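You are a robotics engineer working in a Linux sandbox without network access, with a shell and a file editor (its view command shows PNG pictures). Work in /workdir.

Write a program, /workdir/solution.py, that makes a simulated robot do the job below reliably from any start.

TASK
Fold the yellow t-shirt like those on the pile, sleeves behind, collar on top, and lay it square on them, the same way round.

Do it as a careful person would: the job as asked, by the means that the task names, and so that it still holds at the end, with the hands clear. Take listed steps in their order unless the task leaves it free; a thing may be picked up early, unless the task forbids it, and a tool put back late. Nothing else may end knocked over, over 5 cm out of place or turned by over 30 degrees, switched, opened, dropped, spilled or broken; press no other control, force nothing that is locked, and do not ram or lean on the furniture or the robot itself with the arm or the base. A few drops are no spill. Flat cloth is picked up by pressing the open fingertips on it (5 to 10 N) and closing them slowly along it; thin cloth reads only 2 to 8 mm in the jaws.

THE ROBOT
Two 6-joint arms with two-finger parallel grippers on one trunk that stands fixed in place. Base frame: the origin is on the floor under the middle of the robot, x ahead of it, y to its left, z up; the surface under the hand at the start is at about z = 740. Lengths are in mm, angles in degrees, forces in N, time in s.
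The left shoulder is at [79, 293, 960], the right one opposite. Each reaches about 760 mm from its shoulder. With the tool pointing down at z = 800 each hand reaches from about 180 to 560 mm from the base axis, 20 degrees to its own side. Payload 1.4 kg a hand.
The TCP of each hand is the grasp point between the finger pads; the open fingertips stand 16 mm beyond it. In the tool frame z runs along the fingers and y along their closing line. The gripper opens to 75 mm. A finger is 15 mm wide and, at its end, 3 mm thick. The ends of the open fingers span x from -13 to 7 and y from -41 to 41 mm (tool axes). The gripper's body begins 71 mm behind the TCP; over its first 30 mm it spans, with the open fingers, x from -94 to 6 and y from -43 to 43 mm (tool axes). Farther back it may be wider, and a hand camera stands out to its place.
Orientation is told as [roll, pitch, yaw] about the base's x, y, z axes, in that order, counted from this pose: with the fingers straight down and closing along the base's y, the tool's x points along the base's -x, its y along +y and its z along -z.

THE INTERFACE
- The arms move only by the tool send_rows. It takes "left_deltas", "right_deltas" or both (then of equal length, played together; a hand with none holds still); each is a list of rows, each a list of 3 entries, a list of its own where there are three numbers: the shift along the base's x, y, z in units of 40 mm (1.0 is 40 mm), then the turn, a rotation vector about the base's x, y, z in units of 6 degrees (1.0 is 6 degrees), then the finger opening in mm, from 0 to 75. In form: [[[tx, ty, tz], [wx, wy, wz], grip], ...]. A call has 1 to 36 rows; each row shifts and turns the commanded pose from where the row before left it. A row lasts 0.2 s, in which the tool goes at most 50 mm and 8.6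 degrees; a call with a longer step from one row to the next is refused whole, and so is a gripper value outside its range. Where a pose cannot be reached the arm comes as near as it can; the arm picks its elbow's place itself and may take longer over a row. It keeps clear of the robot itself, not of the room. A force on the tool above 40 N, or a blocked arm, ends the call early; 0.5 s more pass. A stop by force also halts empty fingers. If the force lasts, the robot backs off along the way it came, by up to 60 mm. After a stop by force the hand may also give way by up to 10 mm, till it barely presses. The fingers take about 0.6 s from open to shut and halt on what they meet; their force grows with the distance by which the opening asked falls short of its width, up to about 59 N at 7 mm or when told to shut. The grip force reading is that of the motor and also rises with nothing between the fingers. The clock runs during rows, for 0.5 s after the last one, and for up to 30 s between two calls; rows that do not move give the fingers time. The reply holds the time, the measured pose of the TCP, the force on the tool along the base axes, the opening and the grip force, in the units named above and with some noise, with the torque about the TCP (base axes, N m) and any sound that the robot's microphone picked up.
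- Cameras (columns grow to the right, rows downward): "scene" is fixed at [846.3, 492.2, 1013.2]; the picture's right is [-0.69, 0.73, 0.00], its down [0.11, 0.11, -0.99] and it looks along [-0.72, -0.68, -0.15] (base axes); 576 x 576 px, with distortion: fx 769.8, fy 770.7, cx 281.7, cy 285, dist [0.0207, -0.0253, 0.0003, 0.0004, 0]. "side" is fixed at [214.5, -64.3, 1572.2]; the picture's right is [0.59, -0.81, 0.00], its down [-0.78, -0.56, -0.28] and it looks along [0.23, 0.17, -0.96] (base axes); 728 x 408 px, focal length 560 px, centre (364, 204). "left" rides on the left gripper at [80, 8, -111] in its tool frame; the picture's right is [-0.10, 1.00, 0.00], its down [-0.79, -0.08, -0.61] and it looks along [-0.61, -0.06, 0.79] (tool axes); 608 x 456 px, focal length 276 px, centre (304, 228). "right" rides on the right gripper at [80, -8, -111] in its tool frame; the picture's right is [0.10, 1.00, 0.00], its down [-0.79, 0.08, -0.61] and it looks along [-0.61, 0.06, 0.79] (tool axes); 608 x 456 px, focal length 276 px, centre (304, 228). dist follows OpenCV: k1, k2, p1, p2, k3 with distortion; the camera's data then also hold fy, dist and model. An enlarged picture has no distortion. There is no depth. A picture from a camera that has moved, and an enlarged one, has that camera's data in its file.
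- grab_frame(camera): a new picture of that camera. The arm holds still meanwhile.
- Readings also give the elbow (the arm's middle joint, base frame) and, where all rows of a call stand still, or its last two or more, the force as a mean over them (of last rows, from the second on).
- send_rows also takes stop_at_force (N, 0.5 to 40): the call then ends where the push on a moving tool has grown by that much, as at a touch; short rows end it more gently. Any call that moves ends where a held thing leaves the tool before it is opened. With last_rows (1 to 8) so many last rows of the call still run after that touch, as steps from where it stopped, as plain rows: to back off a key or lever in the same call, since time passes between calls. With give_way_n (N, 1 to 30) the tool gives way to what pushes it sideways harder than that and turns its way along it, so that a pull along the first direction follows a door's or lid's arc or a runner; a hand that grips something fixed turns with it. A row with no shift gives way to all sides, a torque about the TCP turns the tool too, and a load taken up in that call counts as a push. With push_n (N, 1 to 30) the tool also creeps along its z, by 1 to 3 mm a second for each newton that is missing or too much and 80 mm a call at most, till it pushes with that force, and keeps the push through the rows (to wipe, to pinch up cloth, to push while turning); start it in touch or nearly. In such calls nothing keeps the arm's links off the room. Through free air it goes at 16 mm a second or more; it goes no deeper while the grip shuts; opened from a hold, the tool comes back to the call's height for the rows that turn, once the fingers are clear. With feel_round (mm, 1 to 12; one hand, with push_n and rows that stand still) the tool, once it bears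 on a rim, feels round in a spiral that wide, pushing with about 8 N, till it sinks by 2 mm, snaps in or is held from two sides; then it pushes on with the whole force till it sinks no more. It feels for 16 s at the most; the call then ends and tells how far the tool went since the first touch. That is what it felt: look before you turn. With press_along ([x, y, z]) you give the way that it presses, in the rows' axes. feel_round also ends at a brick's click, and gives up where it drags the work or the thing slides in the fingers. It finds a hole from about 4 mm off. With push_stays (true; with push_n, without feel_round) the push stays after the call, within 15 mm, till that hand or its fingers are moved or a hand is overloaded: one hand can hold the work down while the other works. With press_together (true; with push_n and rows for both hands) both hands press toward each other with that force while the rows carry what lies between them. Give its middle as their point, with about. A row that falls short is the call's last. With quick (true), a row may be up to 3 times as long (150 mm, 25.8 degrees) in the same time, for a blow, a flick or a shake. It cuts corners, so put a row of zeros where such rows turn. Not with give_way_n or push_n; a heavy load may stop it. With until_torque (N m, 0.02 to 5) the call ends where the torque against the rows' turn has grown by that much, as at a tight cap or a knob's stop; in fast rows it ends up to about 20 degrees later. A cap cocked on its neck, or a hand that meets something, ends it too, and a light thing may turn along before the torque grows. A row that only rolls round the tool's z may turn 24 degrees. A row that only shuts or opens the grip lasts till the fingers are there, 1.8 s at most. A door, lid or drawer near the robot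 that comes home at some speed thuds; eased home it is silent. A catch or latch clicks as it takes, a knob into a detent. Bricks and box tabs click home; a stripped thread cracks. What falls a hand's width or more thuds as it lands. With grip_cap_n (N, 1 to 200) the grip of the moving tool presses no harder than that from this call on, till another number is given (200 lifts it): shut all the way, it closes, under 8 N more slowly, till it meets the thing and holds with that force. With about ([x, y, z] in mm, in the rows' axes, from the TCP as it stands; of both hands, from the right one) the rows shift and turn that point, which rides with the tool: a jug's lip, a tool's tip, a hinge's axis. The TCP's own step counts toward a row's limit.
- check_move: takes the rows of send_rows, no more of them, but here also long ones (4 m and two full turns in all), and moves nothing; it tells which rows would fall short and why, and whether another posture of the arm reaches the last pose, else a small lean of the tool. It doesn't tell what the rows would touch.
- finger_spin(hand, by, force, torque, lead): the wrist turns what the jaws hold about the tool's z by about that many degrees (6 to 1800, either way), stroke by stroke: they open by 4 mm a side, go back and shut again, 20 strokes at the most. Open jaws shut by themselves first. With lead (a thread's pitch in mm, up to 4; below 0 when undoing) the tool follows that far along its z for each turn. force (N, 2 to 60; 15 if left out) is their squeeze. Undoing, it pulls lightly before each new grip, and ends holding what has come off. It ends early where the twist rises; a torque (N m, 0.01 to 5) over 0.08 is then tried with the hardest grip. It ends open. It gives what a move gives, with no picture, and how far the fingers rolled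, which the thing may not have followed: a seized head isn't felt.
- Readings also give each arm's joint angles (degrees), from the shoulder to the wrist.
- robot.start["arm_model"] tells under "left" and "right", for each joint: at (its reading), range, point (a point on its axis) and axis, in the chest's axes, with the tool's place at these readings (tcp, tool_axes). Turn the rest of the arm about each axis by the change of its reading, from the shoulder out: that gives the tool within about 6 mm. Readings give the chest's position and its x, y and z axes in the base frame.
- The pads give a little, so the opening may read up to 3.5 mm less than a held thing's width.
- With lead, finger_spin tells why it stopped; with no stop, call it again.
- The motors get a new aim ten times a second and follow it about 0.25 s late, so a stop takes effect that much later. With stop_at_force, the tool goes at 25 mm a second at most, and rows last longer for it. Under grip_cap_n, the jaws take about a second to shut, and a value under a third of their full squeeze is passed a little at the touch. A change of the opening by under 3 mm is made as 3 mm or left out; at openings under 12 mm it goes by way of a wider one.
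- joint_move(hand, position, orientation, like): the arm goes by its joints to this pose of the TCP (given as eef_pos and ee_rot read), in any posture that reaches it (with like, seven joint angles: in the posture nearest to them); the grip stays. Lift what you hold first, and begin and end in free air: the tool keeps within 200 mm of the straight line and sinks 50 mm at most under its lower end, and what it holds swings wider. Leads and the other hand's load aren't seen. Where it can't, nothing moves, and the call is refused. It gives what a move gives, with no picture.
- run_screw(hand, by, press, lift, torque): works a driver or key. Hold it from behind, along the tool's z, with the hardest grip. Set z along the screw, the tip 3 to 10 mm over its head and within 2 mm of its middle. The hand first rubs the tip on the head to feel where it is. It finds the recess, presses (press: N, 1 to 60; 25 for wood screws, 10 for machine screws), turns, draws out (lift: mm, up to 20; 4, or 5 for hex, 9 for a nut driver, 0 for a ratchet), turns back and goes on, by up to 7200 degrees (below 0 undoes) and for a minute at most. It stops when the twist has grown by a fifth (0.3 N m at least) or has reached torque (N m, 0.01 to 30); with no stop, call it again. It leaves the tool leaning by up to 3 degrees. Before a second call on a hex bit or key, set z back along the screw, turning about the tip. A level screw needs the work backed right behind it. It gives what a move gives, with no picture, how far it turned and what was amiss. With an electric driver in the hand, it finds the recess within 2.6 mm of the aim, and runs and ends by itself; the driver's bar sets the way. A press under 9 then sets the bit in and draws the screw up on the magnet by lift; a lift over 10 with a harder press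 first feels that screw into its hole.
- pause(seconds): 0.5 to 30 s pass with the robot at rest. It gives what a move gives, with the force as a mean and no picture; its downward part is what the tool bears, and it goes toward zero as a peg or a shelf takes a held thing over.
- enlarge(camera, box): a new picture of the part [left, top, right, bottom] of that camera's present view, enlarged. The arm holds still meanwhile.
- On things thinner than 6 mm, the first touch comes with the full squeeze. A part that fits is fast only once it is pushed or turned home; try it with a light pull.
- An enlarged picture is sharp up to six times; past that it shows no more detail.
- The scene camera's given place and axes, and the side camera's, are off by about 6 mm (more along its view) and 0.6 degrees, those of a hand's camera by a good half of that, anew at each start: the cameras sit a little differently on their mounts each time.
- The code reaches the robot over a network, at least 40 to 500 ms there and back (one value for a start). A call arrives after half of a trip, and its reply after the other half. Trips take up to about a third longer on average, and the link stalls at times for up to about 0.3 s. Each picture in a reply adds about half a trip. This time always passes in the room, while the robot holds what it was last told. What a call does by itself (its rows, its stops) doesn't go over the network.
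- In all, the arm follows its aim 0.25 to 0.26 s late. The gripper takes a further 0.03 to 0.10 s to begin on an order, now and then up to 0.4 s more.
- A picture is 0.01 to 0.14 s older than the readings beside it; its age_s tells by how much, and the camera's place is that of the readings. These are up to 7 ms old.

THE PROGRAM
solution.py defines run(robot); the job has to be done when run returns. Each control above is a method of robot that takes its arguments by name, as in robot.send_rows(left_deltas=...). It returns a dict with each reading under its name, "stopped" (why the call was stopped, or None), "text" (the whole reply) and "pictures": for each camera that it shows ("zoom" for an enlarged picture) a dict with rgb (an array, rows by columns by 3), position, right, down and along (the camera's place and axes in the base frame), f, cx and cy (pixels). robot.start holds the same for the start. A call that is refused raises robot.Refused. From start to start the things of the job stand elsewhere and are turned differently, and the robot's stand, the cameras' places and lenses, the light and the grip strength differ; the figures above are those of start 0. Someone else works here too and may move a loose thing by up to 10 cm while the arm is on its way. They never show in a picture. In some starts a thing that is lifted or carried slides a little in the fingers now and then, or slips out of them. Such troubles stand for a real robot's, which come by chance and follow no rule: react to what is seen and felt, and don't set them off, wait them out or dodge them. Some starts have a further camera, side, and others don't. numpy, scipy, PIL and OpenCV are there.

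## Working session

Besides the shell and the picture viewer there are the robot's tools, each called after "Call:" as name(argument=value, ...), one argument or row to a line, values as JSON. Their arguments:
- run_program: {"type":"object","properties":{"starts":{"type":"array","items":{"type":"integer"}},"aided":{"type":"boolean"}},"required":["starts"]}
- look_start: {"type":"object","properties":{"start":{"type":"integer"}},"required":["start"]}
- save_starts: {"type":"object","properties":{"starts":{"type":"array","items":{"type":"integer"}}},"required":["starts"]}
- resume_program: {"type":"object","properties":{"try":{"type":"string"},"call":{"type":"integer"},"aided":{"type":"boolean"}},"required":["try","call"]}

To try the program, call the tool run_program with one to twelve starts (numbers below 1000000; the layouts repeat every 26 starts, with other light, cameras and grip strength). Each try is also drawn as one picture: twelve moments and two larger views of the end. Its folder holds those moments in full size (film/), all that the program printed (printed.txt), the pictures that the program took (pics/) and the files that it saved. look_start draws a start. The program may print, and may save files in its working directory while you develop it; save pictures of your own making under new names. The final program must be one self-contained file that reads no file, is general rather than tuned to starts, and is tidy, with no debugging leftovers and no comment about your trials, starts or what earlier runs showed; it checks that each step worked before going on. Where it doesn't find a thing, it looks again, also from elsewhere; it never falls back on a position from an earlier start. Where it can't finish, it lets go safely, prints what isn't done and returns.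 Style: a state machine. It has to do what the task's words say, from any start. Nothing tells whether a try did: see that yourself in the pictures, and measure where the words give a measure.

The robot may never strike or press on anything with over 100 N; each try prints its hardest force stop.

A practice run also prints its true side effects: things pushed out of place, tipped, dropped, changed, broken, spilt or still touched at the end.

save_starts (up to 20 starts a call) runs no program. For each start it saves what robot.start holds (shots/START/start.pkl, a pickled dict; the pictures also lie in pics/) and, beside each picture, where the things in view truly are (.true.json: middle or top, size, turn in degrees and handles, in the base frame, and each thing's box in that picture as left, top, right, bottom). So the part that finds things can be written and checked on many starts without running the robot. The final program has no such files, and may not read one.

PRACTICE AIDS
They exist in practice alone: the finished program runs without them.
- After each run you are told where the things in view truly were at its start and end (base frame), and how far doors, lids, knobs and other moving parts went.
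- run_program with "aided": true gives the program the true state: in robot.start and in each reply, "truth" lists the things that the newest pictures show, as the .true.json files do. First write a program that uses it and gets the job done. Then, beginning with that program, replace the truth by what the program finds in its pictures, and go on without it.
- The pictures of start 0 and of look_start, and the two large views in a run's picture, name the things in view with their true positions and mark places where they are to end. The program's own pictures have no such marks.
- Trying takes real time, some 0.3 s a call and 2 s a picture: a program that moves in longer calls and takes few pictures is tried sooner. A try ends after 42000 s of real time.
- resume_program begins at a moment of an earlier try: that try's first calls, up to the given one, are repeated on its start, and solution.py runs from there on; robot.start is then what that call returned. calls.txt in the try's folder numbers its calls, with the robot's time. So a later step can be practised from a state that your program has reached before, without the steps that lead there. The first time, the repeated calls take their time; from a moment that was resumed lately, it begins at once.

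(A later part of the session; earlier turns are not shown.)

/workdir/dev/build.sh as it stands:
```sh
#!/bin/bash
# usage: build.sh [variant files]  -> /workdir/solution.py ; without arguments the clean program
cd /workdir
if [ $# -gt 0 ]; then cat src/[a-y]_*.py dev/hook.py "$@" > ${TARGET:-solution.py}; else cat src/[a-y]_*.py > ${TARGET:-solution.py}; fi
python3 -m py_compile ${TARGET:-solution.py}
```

```bash
cd /workdir; cat src/c_skills.py
```

```text
# ---------------------------------------------------------------- looking

def shoot(rig, arms):
    """A view by each of the arms. A picture is older than its readings, so the soft joints first come to rest."""
    rig.take(rig.robot.pause(seconds=0.5))
    return [View(rig, arm, rig.robot.grab_frame(camera=arm.name)["pictures"][arm.name]) for arm in arms]


def look(rig, *stations):
    views = []
    for station in stations:
        rig.travel(station)
        views += shoot(rig, station)
    return views


def mirrored(rig, tip, yaw=0.0, pitch=0.0, middle=0.0):
    """A pose for the left hand and its mirror image for the right, fingers shut."""
    return {arm: Pose((tip[0], middle + arm.side * tip[1], tip[2]), attitude(0, pitch, arm.side * yaw), 0)
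            for arm in rig.arms}


def vantage(arm, target, yaw, distance):
    """A pose whose camera has the target in the part of its picture that the fingers leave free."""
    across = heading(bearing(target - arm.points[0]) + 90)
    for lean in sorted(range(-20, 55, 5), key=abs):
        axes = turn(across, -lean) @ attitude(0, 0, yaw)
        camera = target - distance * (turn(axes[:, 1], -20) @ axes[:, 2])
        pose = Pose(camera - axes @ CAMERA, axes, 0)
        if arm.solve(pose, arm.zero, margin=6) is not None:
            return pose
    raise Trouble(f"the {arm.name} camera cannot be brought over {np.round(target)}")


def look_across(rig, middle):
    """Views of cloth in front of the robot, by both hands from its two sides."""
    x, y = np.clip(middle[:2], (340, -60), (445, 60))
    return look(rig, *[mirrored(rig, (x + step, 115, 935), -90, -18, y) for step in (-35, 35)])


def look_round(rig, arm, middle):
    """Views of a folded shirt by one hand, from above its two sides."""
    out = bearing(middle - arm.points[0])
    first = 1 if wrap(bearing(-arm.goal.axes[:, 0]) - out) > 0 else -1
    stations = [{arm: vantage(arm, middle + step * heading(out), out + 80 * side, 330)}
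                for side, step in ((first, -35), (first, 35), (-first, 35), (-first, -35))]
    other = rig.other(arm)
    if np.linalg.norm(other.goal.tip - rig.rest(other).tip) > 20:
        rig.travel({other: rig.rest(other), **stations[0]})
    return look(rig, *stations)


def doubt(rig, patch):
    """Ask for a new look at a shirt that seems to have moved, unless such a look has found it at this very place."""
    middle = patch.points[patch.mask].mean(0)
    if rig.doubted is None or np.linalg.norm(middle - rig.doubted) > 10:
        rig.doubted = middle
        raise Trouble("the shirt does not seem to be where it was")


def confirm(rig, arms, patch):
    """From just above the shirt, make sure that it still lies where it was measured. Gives the views."""
    views = shoot(rig, arms)
    if any(patch.missing(view) > 0.18 for view in views):
        doubt(rig, patch)
    return views


# ---------------------------------------------------------------- handling cloth

FRONT = 204.0                                   # a low camera nearer than this meets the robot's mount
HOLDS = np.array([(45, 125), (45, -125), (365, 135), (365, -135)])      # places to press on a flat shirt
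HEM_CORNER, SLEEVE_END = (4, 171), (301, 239)   # where a flat shirt's side is pinched
BOTH_PLIES = 1.25                               # the jaws' least opening on a shirt's front and back together
HEM_ROLLS = (25, 45)                            # the hand rolls the hem over, from the pinch to laying it down
ARC_STEPS, ARC_LOOK, ARC_BACK = 22, 17, 8       # of the collar's arc: all, those up to a look, and where to start anew
BEND = 10                                       # the length of cloth that the round of the collar's fold takes up
TAUT, ROLL_ON = 16, 6                           # the pull that lays the collar flat, and how far it rolls the fold on
COLLAR_WIPE = 25                                # how far the fingers stroke the shoulders as they let go
JAWS, BEFORE, UNDER = 50, 22, 15                # scooping an edge: the opening, the finger's way outside and under it
ALL_PLIES = (6.0, 5.5, 4.5)                     # the jaws' least opening on a folded shirt, try by try
BALANCE = 0.47                                  # the share of its length at which a folded shirt hangs level
# The hand's way over the pile, as (distance short of the place, height above the pile, lean of the tool).
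ONTO_PILE = ((201, 25, 35), (131, 55, 25), (94, 88, 18), (56, 120, 12), (27, 88, 12), (3, 53, 14), (-14, 22, 18))


def touch(rig, poses, force):
    """Set the fingertips down on the poses from above and press with the force."""
    rig.go({arm: pose.but(22 * UP) for arm, pose in poses.items()})
    rig.settle(poses)
    rig.follow({arm: [pose.but(height * UP) for height in (18, 13, 9, 5, 2)]
                + [pose.but(press=share * force) for share in (0.2, 0.5, 0.8, 1)] for arm, pose in poses.items()})
    for _ in range(4):
        rise = {arm: arm.pose().tip[2] - arm.goal.tip[2] for arm in poses}
        off = [arm for arm in poses if abs(rise[arm]) > 1.5]
        if not off:
            return
        rig.follow({arm: [arm.goal.but(rise[arm] * UP)] for arm in off})


def press_along(rig, paths, force):
    """From above the paths' beginnings: press on the cloth, move it along them and lift off."""
    touch(rig, {arm: path[0] for arm, path in paths.items()}, force)
    rig.follow({arm: [pose.but((arm.goal.tip[2] - path[0].tip[2]) * UP, press=force) for pose in path[1:]]
                for arm, path in paths.items()})
    rig.carry({arm: [arm.goal.but(height * UP, press=0) for height in (0, 8, 25, 55)] for arm in paths})


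def hold_pairs(start, end):
    """Pairs of holds for sliding a flat shirt, those first that pull the cloth rather than push it."""
    grid = np.stack(np.meshgrid(np.arange(10, 440, 20.0), np.arange(-250, 251, 20.0)), -1).reshape(-1, 2)
    cloth = grid[[cv2.pointPolygonTest(np.float32(outline(PATTERN)), point, False) > 0 for point in grid.tolist()]]
    drag = start.local(end.point(*cloth.T)) - cloth
    drag /= np.linalg.norm(drag, axis=1)[:, None] + 1e-6
    centre = cloth.mean(0)
    load = np.r_[drag.mean(0), ((cloth - centre) * drag[:, ::-1]).mean(0) @ (1, -1)]

    def pushing(pair):
        a, b = pair - centre
        forces = np.linalg.lstsq([[1, 0, 1, 0], [0, 1, 0, 1], [-a[1], a[0], -b[1], b[0]]], load, rcond=None)[0]
        apart = (a - b) / np.linalg.norm(a - b)
        return min(sum(1.3 * np.linalg.norm(force) - force @ arm / np.linalg.norm(arm)
                       for force, arm in ((forces[:2] + t * apart, a), (forces[2:] - t * apart, b)))
                   for t in np.linspace(-0.5, 1, 16))
    return sorted(HOLDS[[(0, 1), (2, 3), (2, 1), (0, 3), (2, 0), (1, 3)]], key=pushing)


def slide(rig, start, end, pairs):
    """Slide the shirt from one frame to another, each hand pressing on it, with the first pair in reach."""
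    count = int(np.linalg.norm(start.point(*HOLDS.T) - end.point(*HOLDS.T), axis=1).max() / 12) + 2
    shift, spin = end.origin - start.origin, wrap(end.angle - start.angle)
    frames = [Frame(*(start.origin + t * shift)[:2], start.angle + t * spin) for t in np.r_[0, ease(count)]]

    def path(arm, hold, other, yaw, lean):
        taut = 3 * (hold - other) / np.linalg.norm(hold - other)
        tips = [frame.point(*(hold + taut * min(1, k / 3)), CLOTH) for k, frame in enumerate(frames)]
        if hold[0] < PATTERN[1, 0]:
            axes = [attitude(0, -lean, -arm.side * yaw)] * len(tips)
        else:
            axes = arm.leans([tip + 60 * UP for tip in tips], bearing(tips[-1] - arm.points[0]))
        return [Pose(tip, tool, 0) for tip, tool in zip(tips, axes)]

    for left, right in pairs:
        for posture in ((80, 30), (80, 40), (0, -8), (45, 0)):
            try:
                paths = {rig.left: path(rig.left, left, right, *posture),
                         rig.right: path(rig.right, right, left, *posture)}
            except Trouble:
                continue
            above = {arm: poses[0].but(60 * UP) for arm, poses in paths.items()}
            if rig.allows({arm: [above[arm]] + [pose.but(-5 * UP, press=4) for pose in poses] + [poses[-1].but(50 * UP)]
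                           for arm, poses in paths.items()}) and rig.tries(above):
                press_along(rig, paths, 4)
                return
    raise Trouble("the hands do not reach the shirt")


def shove(rig, arm, patch, start, end, spin):
    """Move a folded shirt under the two open fingertips, from start to end, and turn it on the way."""
    first, last = (bearing(point - arm.points[0]) for point in (start, end))
    count = int(max(abs(spin) / 6, np.linalg.norm(end - start) / 12)) + 2
    turned, shares = spin + np.clip(spin, -4.5, 4.5), np.r_[0, ease(count)]      # the cloth follows a little late
    yaws = ((first + last - turned) / 2 if abs(spin) > 30 else last - turned) + shares * turned
    tips = [np.r_[(start + t * (end - start))[:2], TABLE + 8] for t in shares]
    path = [Pose(tip, tool, 75) for tip, tool in zip(tips, arm.leans(tips, yaws))]
    rig.travel({arm: path[0].but(85 * UP, grip=0)})
    confirm(rig, [arm], patch)
    rig.follow({arm: [arm.goal.but(grip=75)]})
    press_along(rig, {arm: path}, 3)


def closing_line(pose, toward):
    """The direction along the jaws' closing line that points most nearly the given way."""
    return pose.axes[:, 1] * np.sign(pose.axes[:, 1] @ toward)


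def astride(arm, edge, inward):
    """Open jaws across a flat edge: one finger bears on the table just outside it, the other on the cloth."""
    opening = 33
    tip = edge + heading(inward) * opening / 2
    axes = arm.leans([tip - 8 * UP, tip + 30 * UP] * 2, wrap(2 * (inward - 90)) / 2, -6)[1]
    return Pose(tip, turn(heading(inward + 90), -2.5) @ axes, opening)


def pinch(rig, grips):
    """Pinch up cloth, for {arm: (pose, inward)}: the inner finger stays and the outer one closes on it."""
    for _ in range(3):
        touch(rig, {arm: pose for arm, (pose, _) in grips.items()}, 6)
        rig.follow({arm: [arm.goal.but(shut / 2 * closing_line(pose, heading(inward)), grip=pose.grip - shut)
                          for shut in pose.grip * np.arange(1, 9) / 8] for arm, (pose, inward) in grips.items()})
        grips = {arm: (pose.but((-3 if arm.holds() else 9) * heading(inward)), inward)
                 for arm, (pose, inward) in grips.items() if arm.gap < BOTH_PLIES}
        if not grips:
            return
        rig.follow({arm: [arm.goal.but(height * UP, grip=pose.grip, press=0) for height in (3, 6, 15, 22)]
                    for arm, (pose, _) in grips.items()})
    raise Trouble("the fingers do not get hold of the cloth")


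def letting_go(pose, toward, wipe):
    """Open the jaws in a direction, wipe the pinched curl flat that way, and draw the hand back."""
    line = closing_line(pose, toward)
    path = [pose.but(k / 2 * line * (1, 1, 0) + abs(k / 2 * line[2]) * UP, grip=k, press=0) for k in (12, 18, 24)]
    level = line * (1, 1, 0) / np.linalg.norm(line[:2])
    path += [path[-1].but(t * wipe * level) for t in (0.2, 0.4, 0.6, 0.8, 1.0)]
    return path + [path[-1].but(k * (0.6 * UP - 0.5 * pose.axes[:, 2])) for k in (10, 28, 50)]


def carry_over(rig, paths, toward, steps=None):
    """Carry pinched cloth along the paths, or these steps of them. If a hand loses it, the other lays it back."""
    try:
        rig.follow({arm: path if steps is None else [path[k] for k in steps] for arm, path in paths.items()})
    except Trouble:
        reached = [np.argmin([np.linalg.norm(pose.tip - arm.goal.tip) for pose in path])
                   for arm, path in paths.items() if arm.holds()]
        if reached:
            rig.follow({arm: [pose.but(8 * UP) for pose in path[min(reached)::-1]] for arm, path in paths.items()})
            rig.carry({arm: letting_go(arm.goal, -toward, 20) for arm in paths})
        raise


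def take_side(rig, arm, frame, side, edge, pattern):
    """Pinch the shirt's side at edge, a (u, distance from the middle). Gives the frame as this hand finds it.

    With a pattern, the shirt is flat here and the hand's camera checks its place from close by."""
    point, other = frame.point(edge[0], side * edge[1], CLOTH), rig.other(arm)
    aside = {} if other.holds() else {other: Pose((400, other.side * 330, 900), attitude(), 0)}
    slants = frame.angle - side * np.array([59, 52, 44, 34, 24])
    for inward in slants:
        pose = astride(arm, point, inward)
        if (pose.tip + pose.axes @ CAMERA)[0] > FRONT or inward == slants[-1]:
            rig.travel({arm: pose.but(55 * UP, grip=0), **aside})
            if rig.allows({arm: [pose, pose.but(-5 * UP - 6 * frame.u, press=6)]}):
                break
    shift = np.zeros(3)
    if pattern is not None:
        found, _, share = fit_shirt(shoot(rig, [arm]), frame, pattern, False)
        if share > 0.08:
            shift = found.point(edge[0], side * edge[1], CLOTH) - point
        elif not other.holds():
            raise Trouble("the shirt does not seem to be where it was")
    pinch(rig, {arm: (pose.but(shift), inward)})
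    return Frame(*(frame.origin + shift)[:2], frame.angle)


def flap_path(arm, frame, side, line, yaw, rolls, height, haste):
    """The arc on which a hand lays the cloth that it holds over a line, given as a distance from the middle.

    With haste above 1 the hand turns to its last yaw early, which keeps it farther from the other hand."""
    u, v = frame.local(arm.goal.tip) * (1, side)
    flap, shares = max(v - line, 15), ease(16)
    along, up = np.cos(np.pi * shares), np.sin(np.pi * shares)
    across = v + flap * (along - 1 - 0.15 * up) + 22 * shares        # with slack for the round of the fold
    heights = arm.goal.tip[2] + (0.8 * flap + 8) * up + height * shares
    tips = [frame.point(u, side * offset, z) for offset, z in zip(across, heights)]
    first = bearing(turn(frame.u, -side * rolls[0]) @ arm.goal.axes[:, 1]) - 90
    axes = arm.leans(tips, first + np.minimum(haste * shares, 1) * wrap(frame.angle - side * yaw - first))
    return arm.within_reach([Pose(tip, turn(frame.u, side * np.interp(t, (0, 1), rolls)) @ tool, 0)
                             for t, tip, tool in zip(shares, tips, axes)])


def fold_side(rig, frame, side, hem, sleeve, lines, layer, pattern=None):
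    """Fold one side in, by its hem, its sleeve or both; lines are the fold's distances from the middle there."""
    across, beside = (rig.right, rig.left) if side > 0 else (rig.left, rig.right)
    flaps = {}
    if hem is not None:
        found = take_side(rig, across, frame, side, hem, pattern)
        rig.go({across: across.goal.but(3 * UP, press=0, axes=turn(frame.u, side * HEM_ROLLS[0]) @ across.goal.axes)})
        if not across.holds():
            raise Trouble("the hem has slipped from the fingers")
        flaps[across] = found, side, lines[0], 10, HEM_ROLLS, 5
    if sleeve is not None:
        found = take_side(rig, beside, frame, side, sleeve, pattern)
        flaps[beside] = found, side, lines[1], 30, (0, 0), 16 + 8 * layer
    for haste in (1, 1.6, 2.6):
        paths = {arm: flap_path(arm, *flap, haste) for arm, flap in flaps.items()}
        if rig.allows({arm: [pose.but((arm is across) * 8 * frame.u) for pose in path] for arm, path in paths.items()}):
            break
    carry_over(rig, paths, -side * frame.v)
    rig.carry({arm: letting_go(arm.goal, -side * frame.v, 38 if arm is beside else 0) for arm in paths})
    rig.carry(rig.route({arm: arm.goal.but(arm.side * 70 * frame.v + 20 * UP) for arm in paths}))


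def collar_path(arm, held, strip, length, pull, sideways, lean, roll):
    """The way of a hand that holds a shoulder: up, over and down at a slant, so that the strip rolls over itself.

    Once the fold has formed, the last steps go farther by the pull, which takes the slack out of the upper half."""
    frame, path = strip.frame, []
    first, v = frame.local(held.tip)
    last = Pose(0, turn(frame.v, -roll) @ attitude(0, -lean, frame.angle - arm.side * 80), 0)
    foot = strip.length - 2 * length + 35 - roll - lean        # where the falling leg would meet the table
    half = (first - foot) / 2
    for t, pulled in zip(ease(ARC_STEPS), np.interp(range(ARC_STEPS), (ARC_LOOK - 1, ARC_STEPS - 1), (0, pull))):
        u = first + t * (foot + 26 - first)
        height = np.hypot(half, 60) - np.hypot(u - foot - half, 60)
        tip = frame.point(u - pulled, v + arm.side * min(8 * t, 2) + t * sideways, held.tip[2] + height)
        path.append(Pose(tip, held.toward(last, t).axes, 0))
    return arm.within_reach(path)


def collar_paths(rig, held, strip, *shape):
    """The ways of both hands, leaning so that they keep clear of each other and of the robot."""
    frame, lean, roll = strip.frame, 27, 8
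    for _ in range(6):
        paths = {arm: collar_path(arm, pose, strip, *shape, lean, roll) for arm, pose in held.items()}
        wholes = {arm: path + letting_go(path[-1], -frame.u, COLLAR_WIPE) for arm, path in paths.items()}
        hindrance = rig.hindrance({arm: [pose.but(-3 * arm.side * frame.v) for pose in wholes[arm]] for arm in held})
        if not hindrance:
            break
        lean, roll = (lean + 4, roll) if "other arm" in hindrance else (lean, roll - 4)
    return paths


def take_shoulders(rig, strip):
    """Pinch the strip by its two far corners. Gives how far to the left of the strip's axis their middle is."""
    frame, grips = strip.frame, {}
    _, right, left = np.median(strip.patch.sides(strip.length - 65, strip.length - 35), 0)
    for arm, v in ((rig.left, left - 12), (rig.right, right + 12)):
        edge = frame.point(np.median(strip.patch.ends(v - 7, v + 7)[:, 2]), v, CLOTH)
        inward = frame.angle - arm.side * 135
        grips[arm] = astride(arm, edge - 5 * heading(inward), inward), inward
    rig.travel({arm: pose.but(45 * UP, grip=0) for arm, (pose, _) in grips.items()})
    confirm(rig, rig.arms, strip.patch)
    rig.follow({arm: [arm.goal.but(grip=pose.grip)] for arm, (pose, _) in grips.items()})
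    pinch(rig, grips)
    return (left + right) / 2


def fold_collar(rig, strip, length, offset):
    """Lay the shoulders on the hem, at an offset to the side, so that the shirt ends as long as asked.

    Before they come down, the hands look where the fold has formed; if it is off, they go back and lay it anew."""
    def arc(asked, pull, steps):
        carry_over(rig, collar_paths(rig, held, strip, asked, pull, sideways), -frame.u, steps)

    def upper_length():
        return strip.length - BEND - lower_length(shoot(rig, rig.arms), frame)
    frame, sideways = strip.frame, offset - take_shoulders(rig, strip)
    held = {arm: arm.goal for arm in rig.arms}
    wanted = asked = length - ROLL_ON
    arc(asked, TAUT, range(ARC_LOOK))
    formed = upper_length()
    if 8 < abs(wanted - formed) < 60:
        asked = wanted + np.clip(wanted - formed, -18, 18)
        arc(asked, 0, [*range(ARC_LOOK - 2, ARC_BACK, -1), *range(ARC_BACK, ARC_LOOK)])
        formed = upper_length()
    arc(asked, max(2 * (np.clip(formed, wanted, wanted + 4) - asked) + TAUT, 0), range(ARC_LOOK, ARC_STEPS))
    rig.carry({arm: letting_go(arm.goal, -frame.u, COLLAR_WIPE) for arm in rig.arms})


def leaning(arm, frame, tip, pitch, lean):
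    """A pose at the tip that leans across the frame toward the other arm, and how much of that lean is out of reach."""
    for lack in range(0, 61, 3):
        pose = Pose(tip, turn(frame.u, arm.side * (lack - lean)) @ attitude(0, -pitch, frame.angle), 0)
        if arm.solve(pose, arm.zero, margin=6) is not None:
            break
    return pose, lack


def lower_finger(pose):
    return pose.tip - pose.grip / 2 * closing_line(pose, UP)


def skim(rig, arm, way, length):
    """From a touch of the table, move the lower fingertip along it, so lightly that it does not stick."""
    start = lower_finger(arm.pose())
    rig.follow({arm: [arm.goal.but((arm.pose().tip[2] + 1 - arm.goal.tip[2]) * UP, press=0)]})
    for done, aim in zip((0, 0.3, 0.55, 1, 1), (0.3, 0.55, 1, 1, 1)):
        moved = lower_finger(arm.pose()) - start
        stuck = moved @ way < done * length - 6
        if done == 1 and not stuck:
            break
        rise = 2.5 if stuck else np.clip(1 - moved[2], -4, 0)
        rig.go({arm: arm.goal.but((aim - done) * length * way + rise * UP)}, speed=5)


def scoop(rig, arm, pose, way):
    """Slip the lower finger under the edge of a folded shirt and shut the jaws on it.

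    The upper finger comes straight down, so that it does not shift the top layer against the others."""
    touch(rig, {arm: pose}, 2)
    if arm.pose().tip[2] > pose.tip[2] + 12:
        raise Trouble("the finger does not get down beside the shirt")
    skim(rig, arm, way, BEFORE + UNDER)
    dive = JAWS / 2 * closing_line(pose, UP) * (1, 1, -1)
    rig.follow({arm: [arm.goal.but(t * (dive + 8 * t * UP), grip=(1 - t) * JAWS) for t in np.arange(1, 9) / 8]})


def put_back(rig, arm, pose, way):
    """Lay a scooped edge down again, open the jaws upward and draw the lower finger out."""
    rig.go({arm: pose.but(3 * UP)}, speed=10)
    rig.follow({arm: [arm.goal.but(k / 2 * closing_line(pose, UP), grip=k) for k in (14, 22, 30)]})
    rig.carry(rig.route({arm: arm.goal.but(15 * UP - 45 * way)}, speed=10))


def smooth_out(rig, arm, outward):
    """Open the jaws outward and stroke the edge that they held flat."""
    line = closing_line(arm.goal, outward) * (1, 1, 0)
    path = [arm.goal.but(k / 2 * line, grip=k) for k in (14, 22, 30)]
    path += [path[-1].but(t * (45 * outward - 5 * UP)) for t in np.arange(1, 7) / 6]
    rig.carry({arm: path + [path[-1].but(k * (UP + 0.4 * outward)) for k in (8, 20, 38, 60)]})


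def draw_onto(rig, arm, package, pile, top, thickness):
    """Take the folded shirt by the side next to the pile, draw it up over the pile and lay it down.

    The shirt always trails at a slant: hanging, it would fall open, and flat, it would drag the pile along."""
    def stations(u, v, pitch):
        u += (pile.length - package.length) / 2
        return [leaning(arm, pile.frame, pile.frame.point(u, v - side * short, top + height), pitch, lean)
                for short, height, lean in ONTO_PILE]

    def near_edge(patch):
        return np.median(patch.sides(along - 15, along + 15)[:, 2 if side > 0 else 1])
    side, frame, along = arm.side, package.frame, BALANCE * package.length
    edge, way = near_edge(package.patch), -side * frame.v
    room = abs(pile.frame.local(frame.point(along, edge))[1]) - pile.width / 2 - BEFORE
    lean = min(58, np.degrees(np.arctan2(room, top - TABLE + 25)))
    for pitch in range(0, 41, 5):
        pose, lack = leaning(arm, frame, frame.point(along, edge, TABLE + 20), pitch, lean)
        if lack < 4 and max(lack for _, lack in stations(along + 8, side * 60, pitch)) < 10:
            break
    beside = frame.point(along, edge + side * BEFORE, TABLE + 2)
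    pose = Pose(beside + JAWS / 2 * closing_line(pose, UP), pose.axes, JAWS)
    rig.travel({arm: pose.but(70 * UP, grip=0)})
    if not abs(near_edge(Patch(confirm(rig, [arm], package.patch), frame, (along, 0), CLOTH)) - edge) < 20:
        doubt(rig, package.patch)
    scoop(rig, arm, pose, way)
    shut, (u, v) = arm.goal, frame.local(arm.pose().tip)
    rig.carry(rig.route({arm: leaning(arm, frame, frame.point(u, v + side * 10, TABLE + 58), pitch, 48)[0]}, speed=10))
    if arm.gap < thickness:
        put_back(rig, arm, shut, way)
        raise Trouble("the jaws do not hold all layers of the shirt")
    rig.carry(rig.route(*[{arm: pose} for pose, _ in stations(u, v, pitch)], speed=16))
    smooth_out(rig, arm, side * pile.frame.v)
```

```bash
cd /workdir; cat src/d_job.py
```

```text
# ---------------------------------------------------------------- the job

TWIRL_REACH = 440.0                             # an upright hand turns freely within this radius
STAGE = 355.0                                   # the folded shirt waits this far beside the pile
FLAT_HEM, STRIP_HEM = 287.0, 248.0              # how far ahead the hem lies for folding the sides and the collar
DROOP = 7.0                                     # the length that is lost where the collar sinks over the hem
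NEAT = 25.0                                     # how far size and edges may be from those of the pile
MOST_VISITS, MOST_TROUBLES = 12, 3              # of one state


class Job:
    """The state machine. Each state looks or acts and returns the next one; None ends the job."""

    def __init__(self, robot):
        self.rig = Rig(robot)
        self.visits, self.troubles = Counter(), Counter()
        self.frame = self.pattern = None        # the shirt while it lies open
        self.pile = self.top = self.arm = None  # the pile, the print on its top and the arm next to it
        self.sides = []                         # the sides that are still to be folded in
        self.strip = self.package = None        # the shirt with its sides in, and fully folded
        self.middle = self.angle = None         # where the folded shirt is expected
        self.views = []
        self.undone = "the shirt is not folded"

    def run(self):
        state = self.find_shirt
        while state is not None:
            name = state.__name__
            self.visits[name] += 1
            try:
                if self.visits[name] > MOST_VISITS:
                    raise Trouble("it does not get better")
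                state = state()
            except Exception as trouble:       # also a refused call, or a measure with nothing to go on
                print(f"Trouble in {name}: {trouble}")
                self.troubles[name] += 1
                self.rig.withdraw()
                state = self.second_look(state) if self.troubles[name] < MOST_TROUBLES else None
        print(f"Not done: {self.undone}." if self.undone else "The shirt lies folded on the pile.")

    def second_look(self, state):
        """The state to go on with after trouble: the one that looks at what the troubled one works on."""
        return {self.centre_shirt: self.check_flat, self.fold_side: self.check_side, self.draw_in: self.check_strip,
                self.fold_collar: self.check_strip, self.line_up: self.check_package,
                self.lay_on: self.draw_back}.get(state, state)

    def find_shirt(self):
        """Find the open shirt, and calibrate the arms and their cameras on its outline."""
        rig, wider = self.rig, 35 * self.troubles["find_shirt"]
        self.views = look(rig, *[mirrored(rig, (x, y + wider, z), yaw, pitch) for x, y, z, yaw, pitch in (
            (330, 165, 975, 0, 0), (400, 210, 955, -75, 0), (500, 170, 915, -30, -10),
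            (330, 150, 885, 30, 0), (270, 150, 865, 0, 0))])
        balance(self.views)
        frame, likeness = match_pattern(Plan(self.views))
        if likeness < 0.55:
            raise Trouble("no open shirt is in sight")
        self.frame, self.pattern, share = fit_shirt(self.views, frame, PATTERN, True)
        for arm in rig.arms:
            arm.goal = arm.pose().but(grip=0)
        if share < 0.6:
            raise Trouble("the shirt's outline does not show")
        return self.find_pile if self.pile is None else self.centre_shirt

    def find_pile(self):
        """Find the pile in the views so far, or else by looking outward on both sides."""
        again = self.troubles["find_pile"]
        near = None if again else find_pile(self.views)
        if near is None:
            self.views = look(self.rig, *[
                {arm: vantage(arm, np.array([x, arm.side * y, TABLE + 60]), arm.side * (yaw - 30 * again), 330)
                 for arm in self.rig.arms} for x, y, yaw in ((450, 400, 0), (400, 580, 45), (560, 560, 45))])
            near = find_pile(self.views)
        if near is None:
            raise Trouble("no pile is in sight")
        self.arm = self.rig.left if near[1] > 0 else self.rig.right
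        self.measure_pile(near)
        self.sides = [self.arm.side, -self.arm.side]
        self.rig.travel({self.arm: self.rig.rest(self.arm)})
        return self.centre_shirt

    def measure_pile(self, near):
        views = look_round(self.rig, self.arm, np.r_[near[:2], TABLE + 62])
        mark = find_print(views, np.r_[near[:2], TABLE + 62])
        if mark is None:
            raise Trouble("the top of the pile does not show")
        pile = measure_folded(views, mark, mark[2] - 5)
        if pile.likeness < 0:
            raise Trouble("the collar on the pile does not show")
        self.pile, self.top = pile, mark

    def room(self, frame):
        """How much farther than needed the pile is from a flat shirt and from the fingers that pinch it."""
        pile, flip = self.pile, (1, self.arm.side)

        def distance(points):
            offset = pile.frame.local(frame.point(*(points * flip).T)) - (pile.length / 2 - 8, 0)
            return np.linalg.norm(np.maximum(np.abs(offset) - (pile.length / 2, pile.width / 2), 0), axis=1).min()
        return min(distance(np.array([HEM_CORNER, SLEEVE_END])) - 30, distance(outline_samples(self.pattern)[0]) - 8)

    def centre_shirt(self):
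        """Slide the shirt to where both hands reach its sides, with its sleeve clear of the pile."""
        away = -self.arm.side
        places = [Frame(FLAT_HEM, away * y, away * angle) for y, angle in ((8, 0), (16, 0), (18, 2), (20, 4), (22, 6))]
        wanted = next((frame for frame in places if self.room(frame) > 6), places[-1])
        along, across = np.abs(wanted.local(self.frame.origin))
        there = along < 15 and across < 22 and abs(wrap(self.frame.angle - wanted.angle)) < 4.5
        if there and self.room(self.frame) > min(self.room(wanted) - 10, 0) or self.visits["centre_shirt"] > 3:
            return self.fold_side
        slide(self.rig, self.frame, wanted, hold_pairs(self.frame, wanted))
        self.frame = wanted
        return self.check_flat

    def check_flat(self):
        """See where the open shirt has got to."""
        views = look_across(self.rig, self.frame.point(220, 0))
        self.frame, _, share = fit_shirt(views, match_pattern(Plan(views))[0], self.pattern, False)
        return self.centre_shirt if share > 0.5 else self.find_shirt

    def fold_lines(self, side):
        """The fold's distances from the middle at the hem and at the sleeve, for the width of the pile.

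        The hem is made a little narrower, so that the shoulders will cover it."""
        half = np.full(2, self.pile.width / 2)
        if side != self.arm.side:
            patch = Patch(self.views, self.frame, (200, 0))
            folded = [np.median(np.abs(patch.sides(*zone)[:, 1 if side > 0 else 2])) for zone in ((15, 90), (290, 370))]
            half -= 0.5 * np.clip(folded - half, -20, 20)
        return half + (-5, 12 if side == self.arm.side else 14)

    def fold_side(self):
        """Fold the next side in, with its sleeve, onto the shirt's back."""
        side, layer = self.sides[0], 2 - len(self.sides)
        fold_side(self.rig, self.frame, side, HEM_CORNER, SLEEVE_END, self.fold_lines(side), layer, self.pattern)
        return self.check_side

    def check_side(self):
        """Look at the side in hand: fold it again if it is flat, tuck in what sticks out, or go on."""
        side, layer = self.sides[0], 2 - len(self.sides)
        self.views = look_across(self.rig, self.frame.point(220, 0))
        frame, _, share = fit_shirt(self.views, self.frame, self.pattern, False)
        if share > 0.3:
            self.frame = frame
        elif layer == 0:
            return self.find_shirt
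        u, right, left = Patch(self.views, self.frame, (200, 0)).sides(8, 420).T
        out = left if side > 0 else -right
        if out[u < 60].max(initial=0) > PATTERN[0, 1] - 12 and out.max() > PATTERN[3, 1] - 25:
            return self.fold_side
        loose = []
        for zone in (u < 150, u > 200):
            farthest = out[zone].max(initial=0)
            places = u[zone & (out > farthest - 8)]
            loose.append((places[len(places) // 4], farthest + 3) if farthest > self.pile.width / 2 + 32 else None)
        if any(loose) and self.visits["tuck", side] < 2:
            self.visits["tuck", side] += 1
            fold_side(self.rig, self.frame, side, *loose, self.fold_lines(side), 1)
            return self.check_side
        self.sides.pop(0)
        if self.sides:
            return self.fold_side
        self.strip = Folded(self.views, self.frame.point(220, 0), self.frame.angle, CLOTH, 300)
        return self.draw_in

    def draw_in(self):
        """Draw the strip nearer, so that the hands reach its shoulders."""
        frame = self.strip.frame
        hem, collar = frame.origin[1], frame.point(self.strip.length, 0)[1]
        if abs(collar) < 22 and abs(frame.angle) < 3.5:
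            wanted, holds = Frame(STRIP_HEM, np.clip(hem, -15, 15), frame.angle), [(60, 60), (60, -60)]
        else:
            wanted, holds = Frame(STRIP_HEM, 0, 0), [(320, 0), (60, 0)][::1 if collar > 0 else -1]
        slide(self.rig, frame, wanted, [np.array(holds)])
        self.frame = wanted
        return self.check_strip

    def check_strip(self):
        """Measure the strip; if its collar is already folded over, go on to that."""
        self.views = look_across(self.rig, self.frame.point(220, 0))
        self.strip = Folded(self.views, self.frame.point(220, 0), self.frame.angle, CLOTH, 300)
        if self.strip.length < 1.5 * self.pile.length:
            self.middle, self.angle = self.frame.point(self.pile.length / 2 - 15, 0), self.frame.angle + 180
            return self.check_package
        self.frame = self.strip.frame
        return self.fold_collar

    def fold_collar(self):
        """Fold the strip to the length of the pile."""
        fold_collar(self.rig, self.strip, self.pile.length + DROOP, 7 * self.arm.side)
        self.middle, self.angle = self.frame.point(self.pile.length / 2 - 15, 0), self.frame.angle + 180
        return self.check_package

    def check_package(self):
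        """Measure the folded shirt; if it is still a strip, go back to that."""
        middle = np.r_[self.middle[:2], PACKAGE + 12]
        self.package = measure_folded(look_round(self.rig, self.arm, middle), middle, PACKAGE, self.angle)
        if self.package.length > 1.5 * self.pile.length:
            return self.check_strip
        self.middle, self.angle = self.package.middle(), self.package.frame.angle
        self.undone = "the folded shirt is not on the pile"
        return self.line_up

    def stage(self):
        """The place beside the pile from which the folded shirt is drawn onto it."""
        place = self.pile.frame.point(self.pile.length / 2, -self.arm.side * STAGE)
        too_far = np.clip(np.linalg.norm((place - self.arm.points[0])[:2]) - 520, 0, 50)
        return place + (max(305 - place[0], 0) - too_far) * self.pile.frame.u

    def line_up(self):
        """Turn the folded shirt the same way round as the pile and bring it beside it."""
        arm, place = self.arm, self.stage()
        spin = wrap(self.pile.frame.angle - self.angle)
        along, across = np.abs(self.pile.frame.local(place) - self.pile.frame.local(self.middle))
        patience = 1 + 0.5 * max(self.visits["line_up"] - 3, 0)
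        if abs(spin) < 9 * patience and along < 25 * patience and across < 28 * patience:
            return self.check_pile
        if abs(spin) > 30:
            offset = (place - arm.points[0]) * (1, 1, 0)
            place = place - offset * max(1 - TWIRL_REACH / np.linalg.norm(offset), 0)
            swing = bearing(offset) - bearing(self.middle - arm.points[0])
            spin = swing + wrap(spin - swing)
        shove(self.rig, arm, self.package.patch, self.middle, place, spin)
        self.middle, self.angle = place, self.pile.frame.angle
        return self.check_package

    def check_pile(self):
        """Make sure that the pile is still where it was."""
        before = self.pile
        self.measure_pile(before.middle())
        shift = np.linalg.norm(self.pile.middle() - before.middle())
        spin = wrap(self.pile.frame.angle - before.frame.angle)
        return self.check_package if shift > 12 or abs(spin) > 5 else self.lay_on

    def lay_on(self):
        """Lay the folded shirt on the pile."""
        draw_onto(self.rig, self.arm, self.package, self.pile, self.top[2], ALL_PLIES[self.troubles["lay_on"]])
        return self.inspect

    def draw_back(self):
        """Find a shirt that has not got onto the pile, and draw it clear by the side that lies on the table."""
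        pile, away = self.pile, -self.arm.side
        between = pile.length / 2, away * (STAGE - 80)
        views = look_round(self.rig, self.arm, pile.frame.point(*between, PACKAGE + 12))
        beside = sorted((away * (pile.width / 2 + 25), away * (STAGE + 200)))
        patch = Patch(views, pile.frame, between, PACKAGE, ((-100, pile.length + 100), beside))
        u, right, left = np.median(patch.sides(-np.inf, np.inf), 0)
        middle = (left if away > 0 else right) - away * self.package.width / 2
        if abs(middle) < STAGE - 60:
            hold = away * (self.package.width / 2 - 55)
            start, end = pile.frame.point(u, middle + hold), pile.frame.point(u, away * STAGE + hold)
            shove(self.rig, self.arm, patch, start, end, 0)
            middle = away * STAGE
        self.middle = pile.frame.point(u, middle)
        return self.check_package

    def inspect(self):
        """See that the shirt lies on top, with its print over that of the pile and its edges on the pile's."""
        pile, middle = self.pile, np.r_[self.pile.middle()[:2], self.top[2] + 22]
        views = look_round(self.rig, self.arm, middle)
        patch = Patch(views, pile.frame, (110, 0), self.top[2] + 8, ((-120, 340), (-220, 220)))
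        right, left = np.median(patch.sides(20, pile.length - 45)[:, 1:], 0) * (-1, 1) - pile.width / 2
        near, far = -np.median(patch.ends(-60, 60)[:, 1]), patch.collar()[0] - pile.length
        mark = find_print(views, middle)
        if max(right, left) > 80 or (mark is not None and mark[2] < self.top[2] + 12):
            return self.draw_back
        if mark is None or max(right, left, near, far, *np.abs(mark - self.top)[:2]) > NEAT:
            self.undone = "the folded shirt does not lie square on the pile"
        elif max(abs(self.package.length - pile.length), abs(self.package.width - pile.width)) > NEAT:
            self.undone = "the shirt on the pile is not folded to the size of the others"
        else:
            self.undone = None
        return self.finish

    def finish(self):
        self.rig.travel({arm: self.rig.rest(arm) for arm in self.rig.arms})


def run(robot):
    Job(robot).run()
```

```bash
cd /workdir; dev/build.sh; wc -l solution.py; awk 'length>120' solution.py | wc -l; grep -n "truth\|open(\|imwrite\|hook" solution.py; cp solution.py dev/solution_055.py; rm -rf dev/src_055; cp -r src dev/src_055; rm -rf runs/051_* runs/053_*; cat dev/clean.py; df -h . | tail -1
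```

```text
1485 solution.py
0
"""clean.py RUN [starts]: crops of the last hand pictures of a clean run (two per start)"""
import sys; sys.path.insert(0,'/workdir/dev')
from sheet import *
ims=[]
for d in dirs(sys.argv[1],sys.argv[2:]):
    P=sorted(glob.glob(d+'/pics/*_right.png'))
    for p in (P[-3],P[-2]):
        im=cv2.imread(p); y=(yellowness(im[...,::-1].copy())>0.36).astype(np.uint8); y[230:]=0
        n,lab,st,c=cv2.connectedComponentsWithStats(y); k=1+st[1:,4].argmax(); x=int(np.clip(c[k][0],140,468)); t=int(np.clip(c[k][1]-115,0,200))
        ims.append(label(np.ascontiguousarray(im[t:t+230,x-140:x+140]),d.split('start')[1]))
cv2.imwrite('/workdir/dev/v.jpg',grid([ims[k:k+6] for k in range(0,len(ims),6)]),[cv2.IMWRITE_JPEG_QUALITY,88])
/dev/vda        252G  5.2G   76G   7% /
```

Call:
run_program(
  starts=[2964,2965,2966,2967,2968,2969,2970,2971,2972,2973,2974,2975],
)

```text
start 2964: the program ran to its end; ended at 354 s after 300 calls; force stops 0; side effects: none; picture: runs/055_start2964/film.png
truly, at the start (base frame, mm): yellow t-shirt middle [519.0, 19.0, 742.0], its own corners (two of the hem, then the upper outer ends) [[313.0, -179.0, 742.0], [266.0, 151.0, 742.0], [597.0, 285.0, 743.0], [668.0, -215.0, 743.0]], the middle of its top edge [720.0, 47.0, 742.0], 100% lying open; folded yellow t-shirt middle [456.0, -316.0, 792.0], turned -99.0 degrees; folded yellow t-shirt middle [458.0, -329.0, 771.0], turned -98.0 degrees; folded yellow t-shirt middle [464.0, -325.0, 750.0], turned -100.0 degrees
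truly, at the end (base frame, mm): yellow t-shirt middle [439.0, -315.0, 816.0], its own corners (two of the hem, then the upper outer ends) [[526.0, -305.0, 813.0], [515.0, -367.0, 810.0], [446.0, -260.0, 811.0], [458.0, -351.0, 815.0]], the middle of its top edge [553.0, -332.0, 804.0], 27% lying open; folded yellow t-shirt middle [456.0, -316.0, 792.0], turned -99.0 degrees; folded yellow t-shirt middle [458.0, -329.0, 771.0], turned -98.0 degrees; folded yellow t-shirt middle [464.0, -325.0, 750.0], turned -100.0 degrees
The shirt lies folded on the pile.

start 2965: the program ran to its end; ended at 358 s after 274 calls; force stops 0; side effects: none; picture: runs/055_start2965/film.png
truly, at the start (base frame, mm): yellow t-shirt middle [446.0, 56.0, 742.0], its own corners (two of the hem, then the upper outer ends) [[226.0, -126.0, 742.0], [204.0, 206.0, 742.0], [544.0, 315.0, 743.0], [577.0, -189.0, 743.0]], the middle of its top edge [648.0, 69.0, 742.0], 100% lying open; folded yellow t-shirt middle [297.0, -368.0, 792.0], turned -99.0 degrees; folded yellow t-shirt middle [299.0, -382.0, 771.0], turned -98.0 degrees; folded yellow t-shirt middle [305.0, -378.0, 750.0], turned -101.0 degrees
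truly, at the end (base frame, mm): yellow t-shirt middle [286.0, -365.0, 815.0], its own corners (two of the hem, then the upper outer ends) [[374.0, -347.0, 811.0], [351.0, -424.0, 811.0], [307.0, -321.0, 811.0], [297.0, -424.0, 818.0]], the middle of its top edge [400.0, -393.0, 804.0], 28% lying open; folded yellow t-shirt middle [297.0, -368.0, 792.0], turned -99.0 degrees; folded yellow t-shirt middle [299.0, -382.0, 771.0], turned -98.0 degrees; folded yellow t-shirt middle [305.0, -378.0, 750.0], turned -101.0 degrees
The shirt lies folded on the pile.

start 2966: the program ran to its end; ended at 362 s after 297 calls; force stops 0; side effects: none; picture: runs/055_start2966/film.png
truly, at the start (base frame, mm): yellow t-shirt middle [498.0, 139.0, 742.0], its own corners (two of the hem, then the upper outer ends) [[315.0, -81.0, 742.0], [232.0, 242.0, 742.0], [546.0, 412.0, 743.0], [672.0, -77.0, 743.0]], the middle of its top edge [694.0, 189.0, 742.0], 100% lying open
truly, at the end (base frame, mm): yellow t-shirt middle [523.0, -356.0, 816.0], its own corners (two of the hem, then the upper outer ends) [[604.0, -325.0, 812.0], [599.0, -395.0, 818.0], [544.0, -299.0, 811.0], [551.0, -424.0, 825.0]], the middle of its top edge [637.0, -365.0, 804.0], 27% lying open; folded yellow t-shirt middle [540.0, -361.0, 792.0], turned -92.0 degrees; folded yellow t-shirt middle [544.0, -369.0, 771.0], turned -91.0 degrees; folded yellow t-shirt middle [549.0, -365.0, 750.0], turned -94.0 degrees
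The shirt lies folded on the pile.

start 2967: the program ran to its end; ended at 322 s after 271 calls; force stops 0; side effects: none; picture: runs/055_start2967/film.png
truly, at the start (base frame, mm): yellow t-shirt middle [415.0, -22.0, 742.0], its own corners (two of the hem, then the upper outer ends) [[170.0, -168.0, 742.0], [198.0, 164.0, 742.0], [551.0, 220.0, 743.0], [508.0, -283.0, 743.0]], the middle of its top edge [617.0, -38.0, 742.0], 100% lying open; folded yellow t-shirt middle [382.0, -492.0, 792.0], turned -72.0 degrees; folded yellow t-shirt middle [388.0, -497.0, 771.0], turned -71.0 degrees; folded yellow t-shirt middle [391.0, -488.0, 750.0], turned -73.0 degrees
truly, at the end (base frame, mm): yellow t-shirt middle [367.0, -493.0, 816.0], its own corners (two of the hem, then the upper outer ends) [[443.0, -438.0, 810.0], [467.0, -494.0, 818.0], [365.0, -447.0, 811.0], [413.0, -548.0, 822.0]], the middle of its top edge [469.0, -464.0, 807.0], 26% lying open; folded yellow t-shirt middle [382.0, -492.0, 792.0], turned -72.0 degrees; folded yellow t-shirt middle [388.0, -497.0, 771.0], turned -71.0 degrees; folded yellow t-shirt middle [391.0, -488.0, 750.0], turned -73.0 degrees
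The shirt lies folded on the pile.

start 2968: the program ran to its end; ended at 340 s after 298 calls; force stops 0; side effects: none; picture: runs/055_start2968/film.png
truly, at the start (base frame, mm): yellow t-shirt middle [430.0, 33.0, 742.0], its own corners (two of the hem, then the upper outer ends) [[202.0, -138.0, 742.0], [195.0, 195.0, 742.0], [540.0, 288.0, 743.0], [550.0, -217.0, 743.0]], the middle of its top edge [633.0, 37.0, 742.0], 100% lying open; folded yellow t-shirt middle [444.0, -409.0, 792.0], turned -104.0 degrees; folded yellow t-shirt middle [445.0, -422.0, 771.0], turned -103.0 degrees; folded yellow t-shirt middle [451.0, -415.0, 750.0], turned -106.0 degrees
truly, at the end (base frame, mm): yellow t-shirt middle [433.0, -408.0, 816.0], its own corners (two of the hem, then the upper outer ends) [[532.0, -399.0, 815.0], [513.0, -455.0, 818.0], [460.0, -379.0, 811.0], [443.0, -457.0, 818.0]], the middle of its top edge [537.0, -428.0, 809.0], 27% lying open; folded yellow t-shirt middle [444.0, -409.0, 792.0], turned -104.0 degrees; folded yellow t-shirt middle [445.0, -422.0, 771.0], turned -103.0 degrees; folded yellow t-shirt middle [451.0, -415.0, 750.0], turned -106.0 degrees
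The shirt lies folded on the pile.

start 2969: the program ran to its end; ended at 467 s after 374 calls; force stops 0; side effects: none; picture: runs/055_start2969/film.png
truly, at the start (base frame, mm): yellow t-shirt middle [464.0, 90.0, 742.0], its own corners (two of the hem, then the upper outer ends) [[223.0, -62.0, 742.0], [243.0, 270.0, 742.0], [594.0, 335.0, 743.0], [563.0, -169.0, 743.0]], the middle of its top edge [667.0, 77.0, 742.0], 100% lying open; folded yellow t-shirt middle [367.0, -347.0, 792.0], turned -96.0 degrees; folded yellow t-shirt middle [370.0, -358.0, 771.0], turned -95.0 degrees; folded yellow t-shirt middle [376.0, -355.0, 750.0], turned -98.0 degrees
truly, at the end (base frame, mm): yellow t-shirt middle [355.0, -345.0, 816.0], its own corners (two of the hem, then the upper outer ends) [[444.0, -324.0, 812.0], [433.0, -386.0, 818.0], [374.0, -320.0, 810.0], [377.0, -392.0, 821.0]], the middle of its top edge [463.0, -362.0, 804.0], 27% lying open; folded yellow t-shirt middle [367.0, -347.0, 792.0], turned -96.0 degrees; folded yellow t-shirt middle [370.0, -358.0, 771.0], turned -95.0 degrees; folded yellow t-shirt middle [376.0, -355.0, 750.0], turned -98.0 degrees
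Trouble in lay_on: the jaws do not hold all layers of the shirt
The shirt lies folded on the pile.

start 2970: the program ran to its end; ended at 340 s after 299 calls; force stops 0; side effects: none; picture: runs/055_start2970/film.png
truly, at the start (base frame, mm): yellow t-shirt middle [476.0, 107.0, 742.0], its own corners (two of the hem, then the upper outer ends) [[298.0, -116.0, 742.0], [208.0, 204.0, 742.0], [517.0, 381.0, 743.0], [655.0, -105.0, 743.0]], the middle of its top edge [671.0, 162.0, 742.0], 100% lying open; folded yellow t-shirt middle [319.0, -292.0, 792.0], turned -79.0 degrees; folded yellow t-shirt middle [325.0, -293.0, 771.0], turned -78.0 degrees; folded yellow t-shirt middle [329.0, -286.0, 750.0], turned -81.0 degrees
truly, at the end (base frame, mm): yellow t-shirt middle [305.0, -286.0, 816.0], its own corners (two of the hem, then the upper outer ends) [[383.0, -231.0, 814.0], [399.0, -317.0, 817.0], [310.0, -298.0, 808.0], [317.0, -315.0, 820.0]], the middle of its top edge [412.0, -267.0, 804.0], 28% lying open; folded yellow t-shirt middle [319.0, -294.0, 792.0], turned -78.0 degrees; folded yellow t-shirt middle [325.0, -293.0, 771.0], turned -78.0 degrees; folded yellow t-shirt middle [329.0, -286.0, 750.0], turned -81.0 degrees
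The shirt lies folded on the pile.

start 2971: the program ran to its end; ended at 345 s after 273 calls; force stops 0; side effects: none; picture: runs/055_start2971/film.png
truly, at the start (base frame, mm): yellow t-shirt middle [489.0, -36.0, 742.0], its own corners (two of the hem, then the upper outer ends) [[241.0, -177.0, 742.0], [276.0, 154.0, 742.0], [630.0, 203.0, 743.0], [577.0, -299.0, 743.0]], the middle of its top edge [691.0, -57.0, 742.0], 100% lying open; folded yellow t-shirt middle [344.0, -413.0, 792.0], turned -75.0 degrees; folded yellow t-shirt middle [351.0, -417.0, 771.0], turned -74.0 degrees; folded yellow t-shirt middle [355.0, -407.0, 750.0], turned -77.0 degrees
truly, at the end (base frame, mm): yellow t-shirt middle [334.0, -412.0, 817.0], its own corners (two of the hem, then the upper outer ends) [[421.0, -374.0, 814.0], [429.0, -425.0, 811.0], [331.0, -351.0, 813.0], [377.0, -462.0, 826.0]], the middle of its top edge [436.0, -390.0, 805.0], 25% lying open; folded yellow t-shirt middle [344.0, -413.0, 792.0], turned -75.0 degrees; folded yellow t-shirt middle [351.0, -417.0, 771.0], turned -74.0 degrees; folded yellow t-shirt middle [355.0, -407.0, 750.0], turned -77.0 degrees
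The shirt lies folded on the pile.

start 2972: the program ran to its end; ended at 353 s after 306 calls; force stops 0; side effects: none; picture: runs/055_start2972/film.png
truly, at the start (base frame, mm): yellow t-shirt middle [476.0, 73.0, 742.0], its own corners (two of the hem, then the upper outer ends) [[313.0, -161.0, 742.0], [202.0, 153.0, 742.0], [500.0, 349.0, 743.0], [668.0, -126.0, 743.0]], the middle of its top edge [667.0, 141.0, 742.0], 100% lying open; folded yellow t-shirt middle [367.0, -401.0, 792.0], turned -103.0 degrees; folded yellow t-shirt middle [368.0, -414.0, 771.0], turned -102.0 degrees; folded yellow t-shirt middle [374.0, -408.0, 750.0], turned -105.0 degrees
truly, at the end (base frame, mm): yellow t-shirt middle [353.0, -402.0, 815.0], its own corners (two of the hem, then the upper outer ends) [[453.0, -390.0, 812.0], [431.0, -476.0, 819.0], [370.0, -370.0, 810.0], [377.0, -432.0, 812.0]], the middle of its top edge [459.0, -420.0, 805.0], 28% lying open; folded yellow t-shirt middle [367.0, -401.0, 792.0], turned -103.0 degrees; folded yellow t-shirt middle [368.0, -414.0, 771.0], turned -102.0 degrees; folded yellow t-shirt middle [374.0, -408.0, 750.0], turned -105.0 degrees
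The shirt lies folded on the pile.

start 2973: the program ran to its end; ended at 433 s after 302 calls; force stops 0; side effects: none; picture: runs/055_start2973/film.png
truly, at the start (base frame, mm): yellow t-shirt middle [453.0, 81.0, 742.0], its own corners (two of the hem, then the upper outer ends) [[289.0, -152.0, 742.0], [179.0, 163.0, 742.0], [479.0, 357.0, 743.0], [644.0, -120.0, 743.0]], the middle of its top edge [644.0, 148.0, 742.0], 100% lying open; folded yellow t-shirt middle [415.0, -348.0, 792.0], turned -107.0 degrees; folded yellow t-shirt middle [415.0, -359.0, 771.0], turned -106.0 degrees; folded yellow t-shirt middle [422.0, -353.0, 750.0], turned -108.0 degrees
truly, at the end (base frame, mm): yellow t-shirt middle [403.0, -347.0, 813.0], its own corners (two of the hem, then the upper outer ends) [[497.0, -338.0, 811.0], [471.0, -406.0, 811.0], [439.0, -298.0, 812.0], [425.0, -398.0, 816.0]], the middle of its top edge [512.0, -378.0, 804.0], 29% lying open; folded yellow t-shirt middle [415.0, -348.0, 792.0], turned -107.0 degrees; folded yellow t-shirt middle [415.0, -359.0, 771.0], turned -106.0 degrees; folded yellow t-shirt middle [422.0, -353.0, 750.0], turned -108.0 degrees
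The shirt lies folded on the pile.

start 2974: the program ran to its end; ended at 314 s after 271 calls; force stops 0; side effects: none; picture: runs/055_start2974/film.png
truly, at the start (base frame, mm): yellow t-shirt middle [490.0, 60.0, 742.0], its own corners (two of the hem, then the upper outer ends) [[323.0, -171.0, 742.0], [217.0, 145.0, 742.0], [519.0, 336.0, 743.0], [678.0, -143.0, 743.0]], the middle of its top edge [682.0, 124.0, 742.0], 100% lying open; folded yellow t-shirt middle [399.0, -399.0, 792.0], turned -95.0 degrees; folded yellow t-shirt middle [402.0, -410.0, 771.0], turned -94.0 degrees; folded yellow t-shirt middle [408.0, -406.0, 750.0], turned -97.0 degrees
truly, at the end (base frame, mm): yellow t-shirt middle [386.0, -403.0, 814.0], its own corners (two of the hem, then the upper outer ends) [[480.0, -372.0, 815.0], [466.0, -436.0, 809.0], [402.0, -348.0, 811.0], [405.0, -450.0, 816.0]], the middle of its top edge [501.0, -406.0, 804.0], 29% lying open; folded yellow t-shirt middle [399.0, -400.0, 792.0], turned -95.0 degrees; folded yellow t-shirt middle [402.0, -410.0, 771.0], turned -94.0 degrees; folded yellow t-shirt middle [408.0, -406.0, 750.0], turned -97.0 degrees
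The shirt lies folded on the pile.

start 2975: the program ran to its end; ended at 476 s after 302 calls; force stops 0; side effects: none; picture: runs/055_start2975/film.png
truly, at the start (base frame, mm): yellow t-shirt middle [465.0, 112.0, 742.0], its own corners (two of the hem, then the upper outer ends) [[192.0, 28.0, 742.0], [298.0, 344.0, 742.0], [654.0, 315.0, 743.0], [493.0, -164.0, 743.0]], the middle of its top edge [657.0, 48.0, 742.0], 100% lying open; folded yellow t-shirt middle [384.0, -370.0, 792.0], turned -81.0 degrees; folded yellow t-shirt middle [390.0, -371.0, 771.0], turned -79.0 degrees; folded yellow t-shirt middle [395.0, -364.0, 750.0], turned -82.0 degrees
truly, at the end (base frame, mm): yellow t-shirt middle [373.0, -368.0, 816.0], its own corners (two of the hem, then the upper outer ends) [[446.0, -327.0, 819.0], [451.0, -392.0, 809.0], [364.0, -318.0, 811.0], [395.0, -395.0, 813.0]], the middle of its top edge [474.0, -343.0, 804.0], 27% lying open; folded yellow t-shirt middle [384.0, -370.0, 792.0], turned -81.0 degrees; folded yellow t-shirt middle [390.0, -371.0, 771.0], turned -79.0 degrees; folded yellow t-shirt middle [395.0, -364.0, 750.0], turned -82.0 degrees
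The shirt lies folded on the pile.
```

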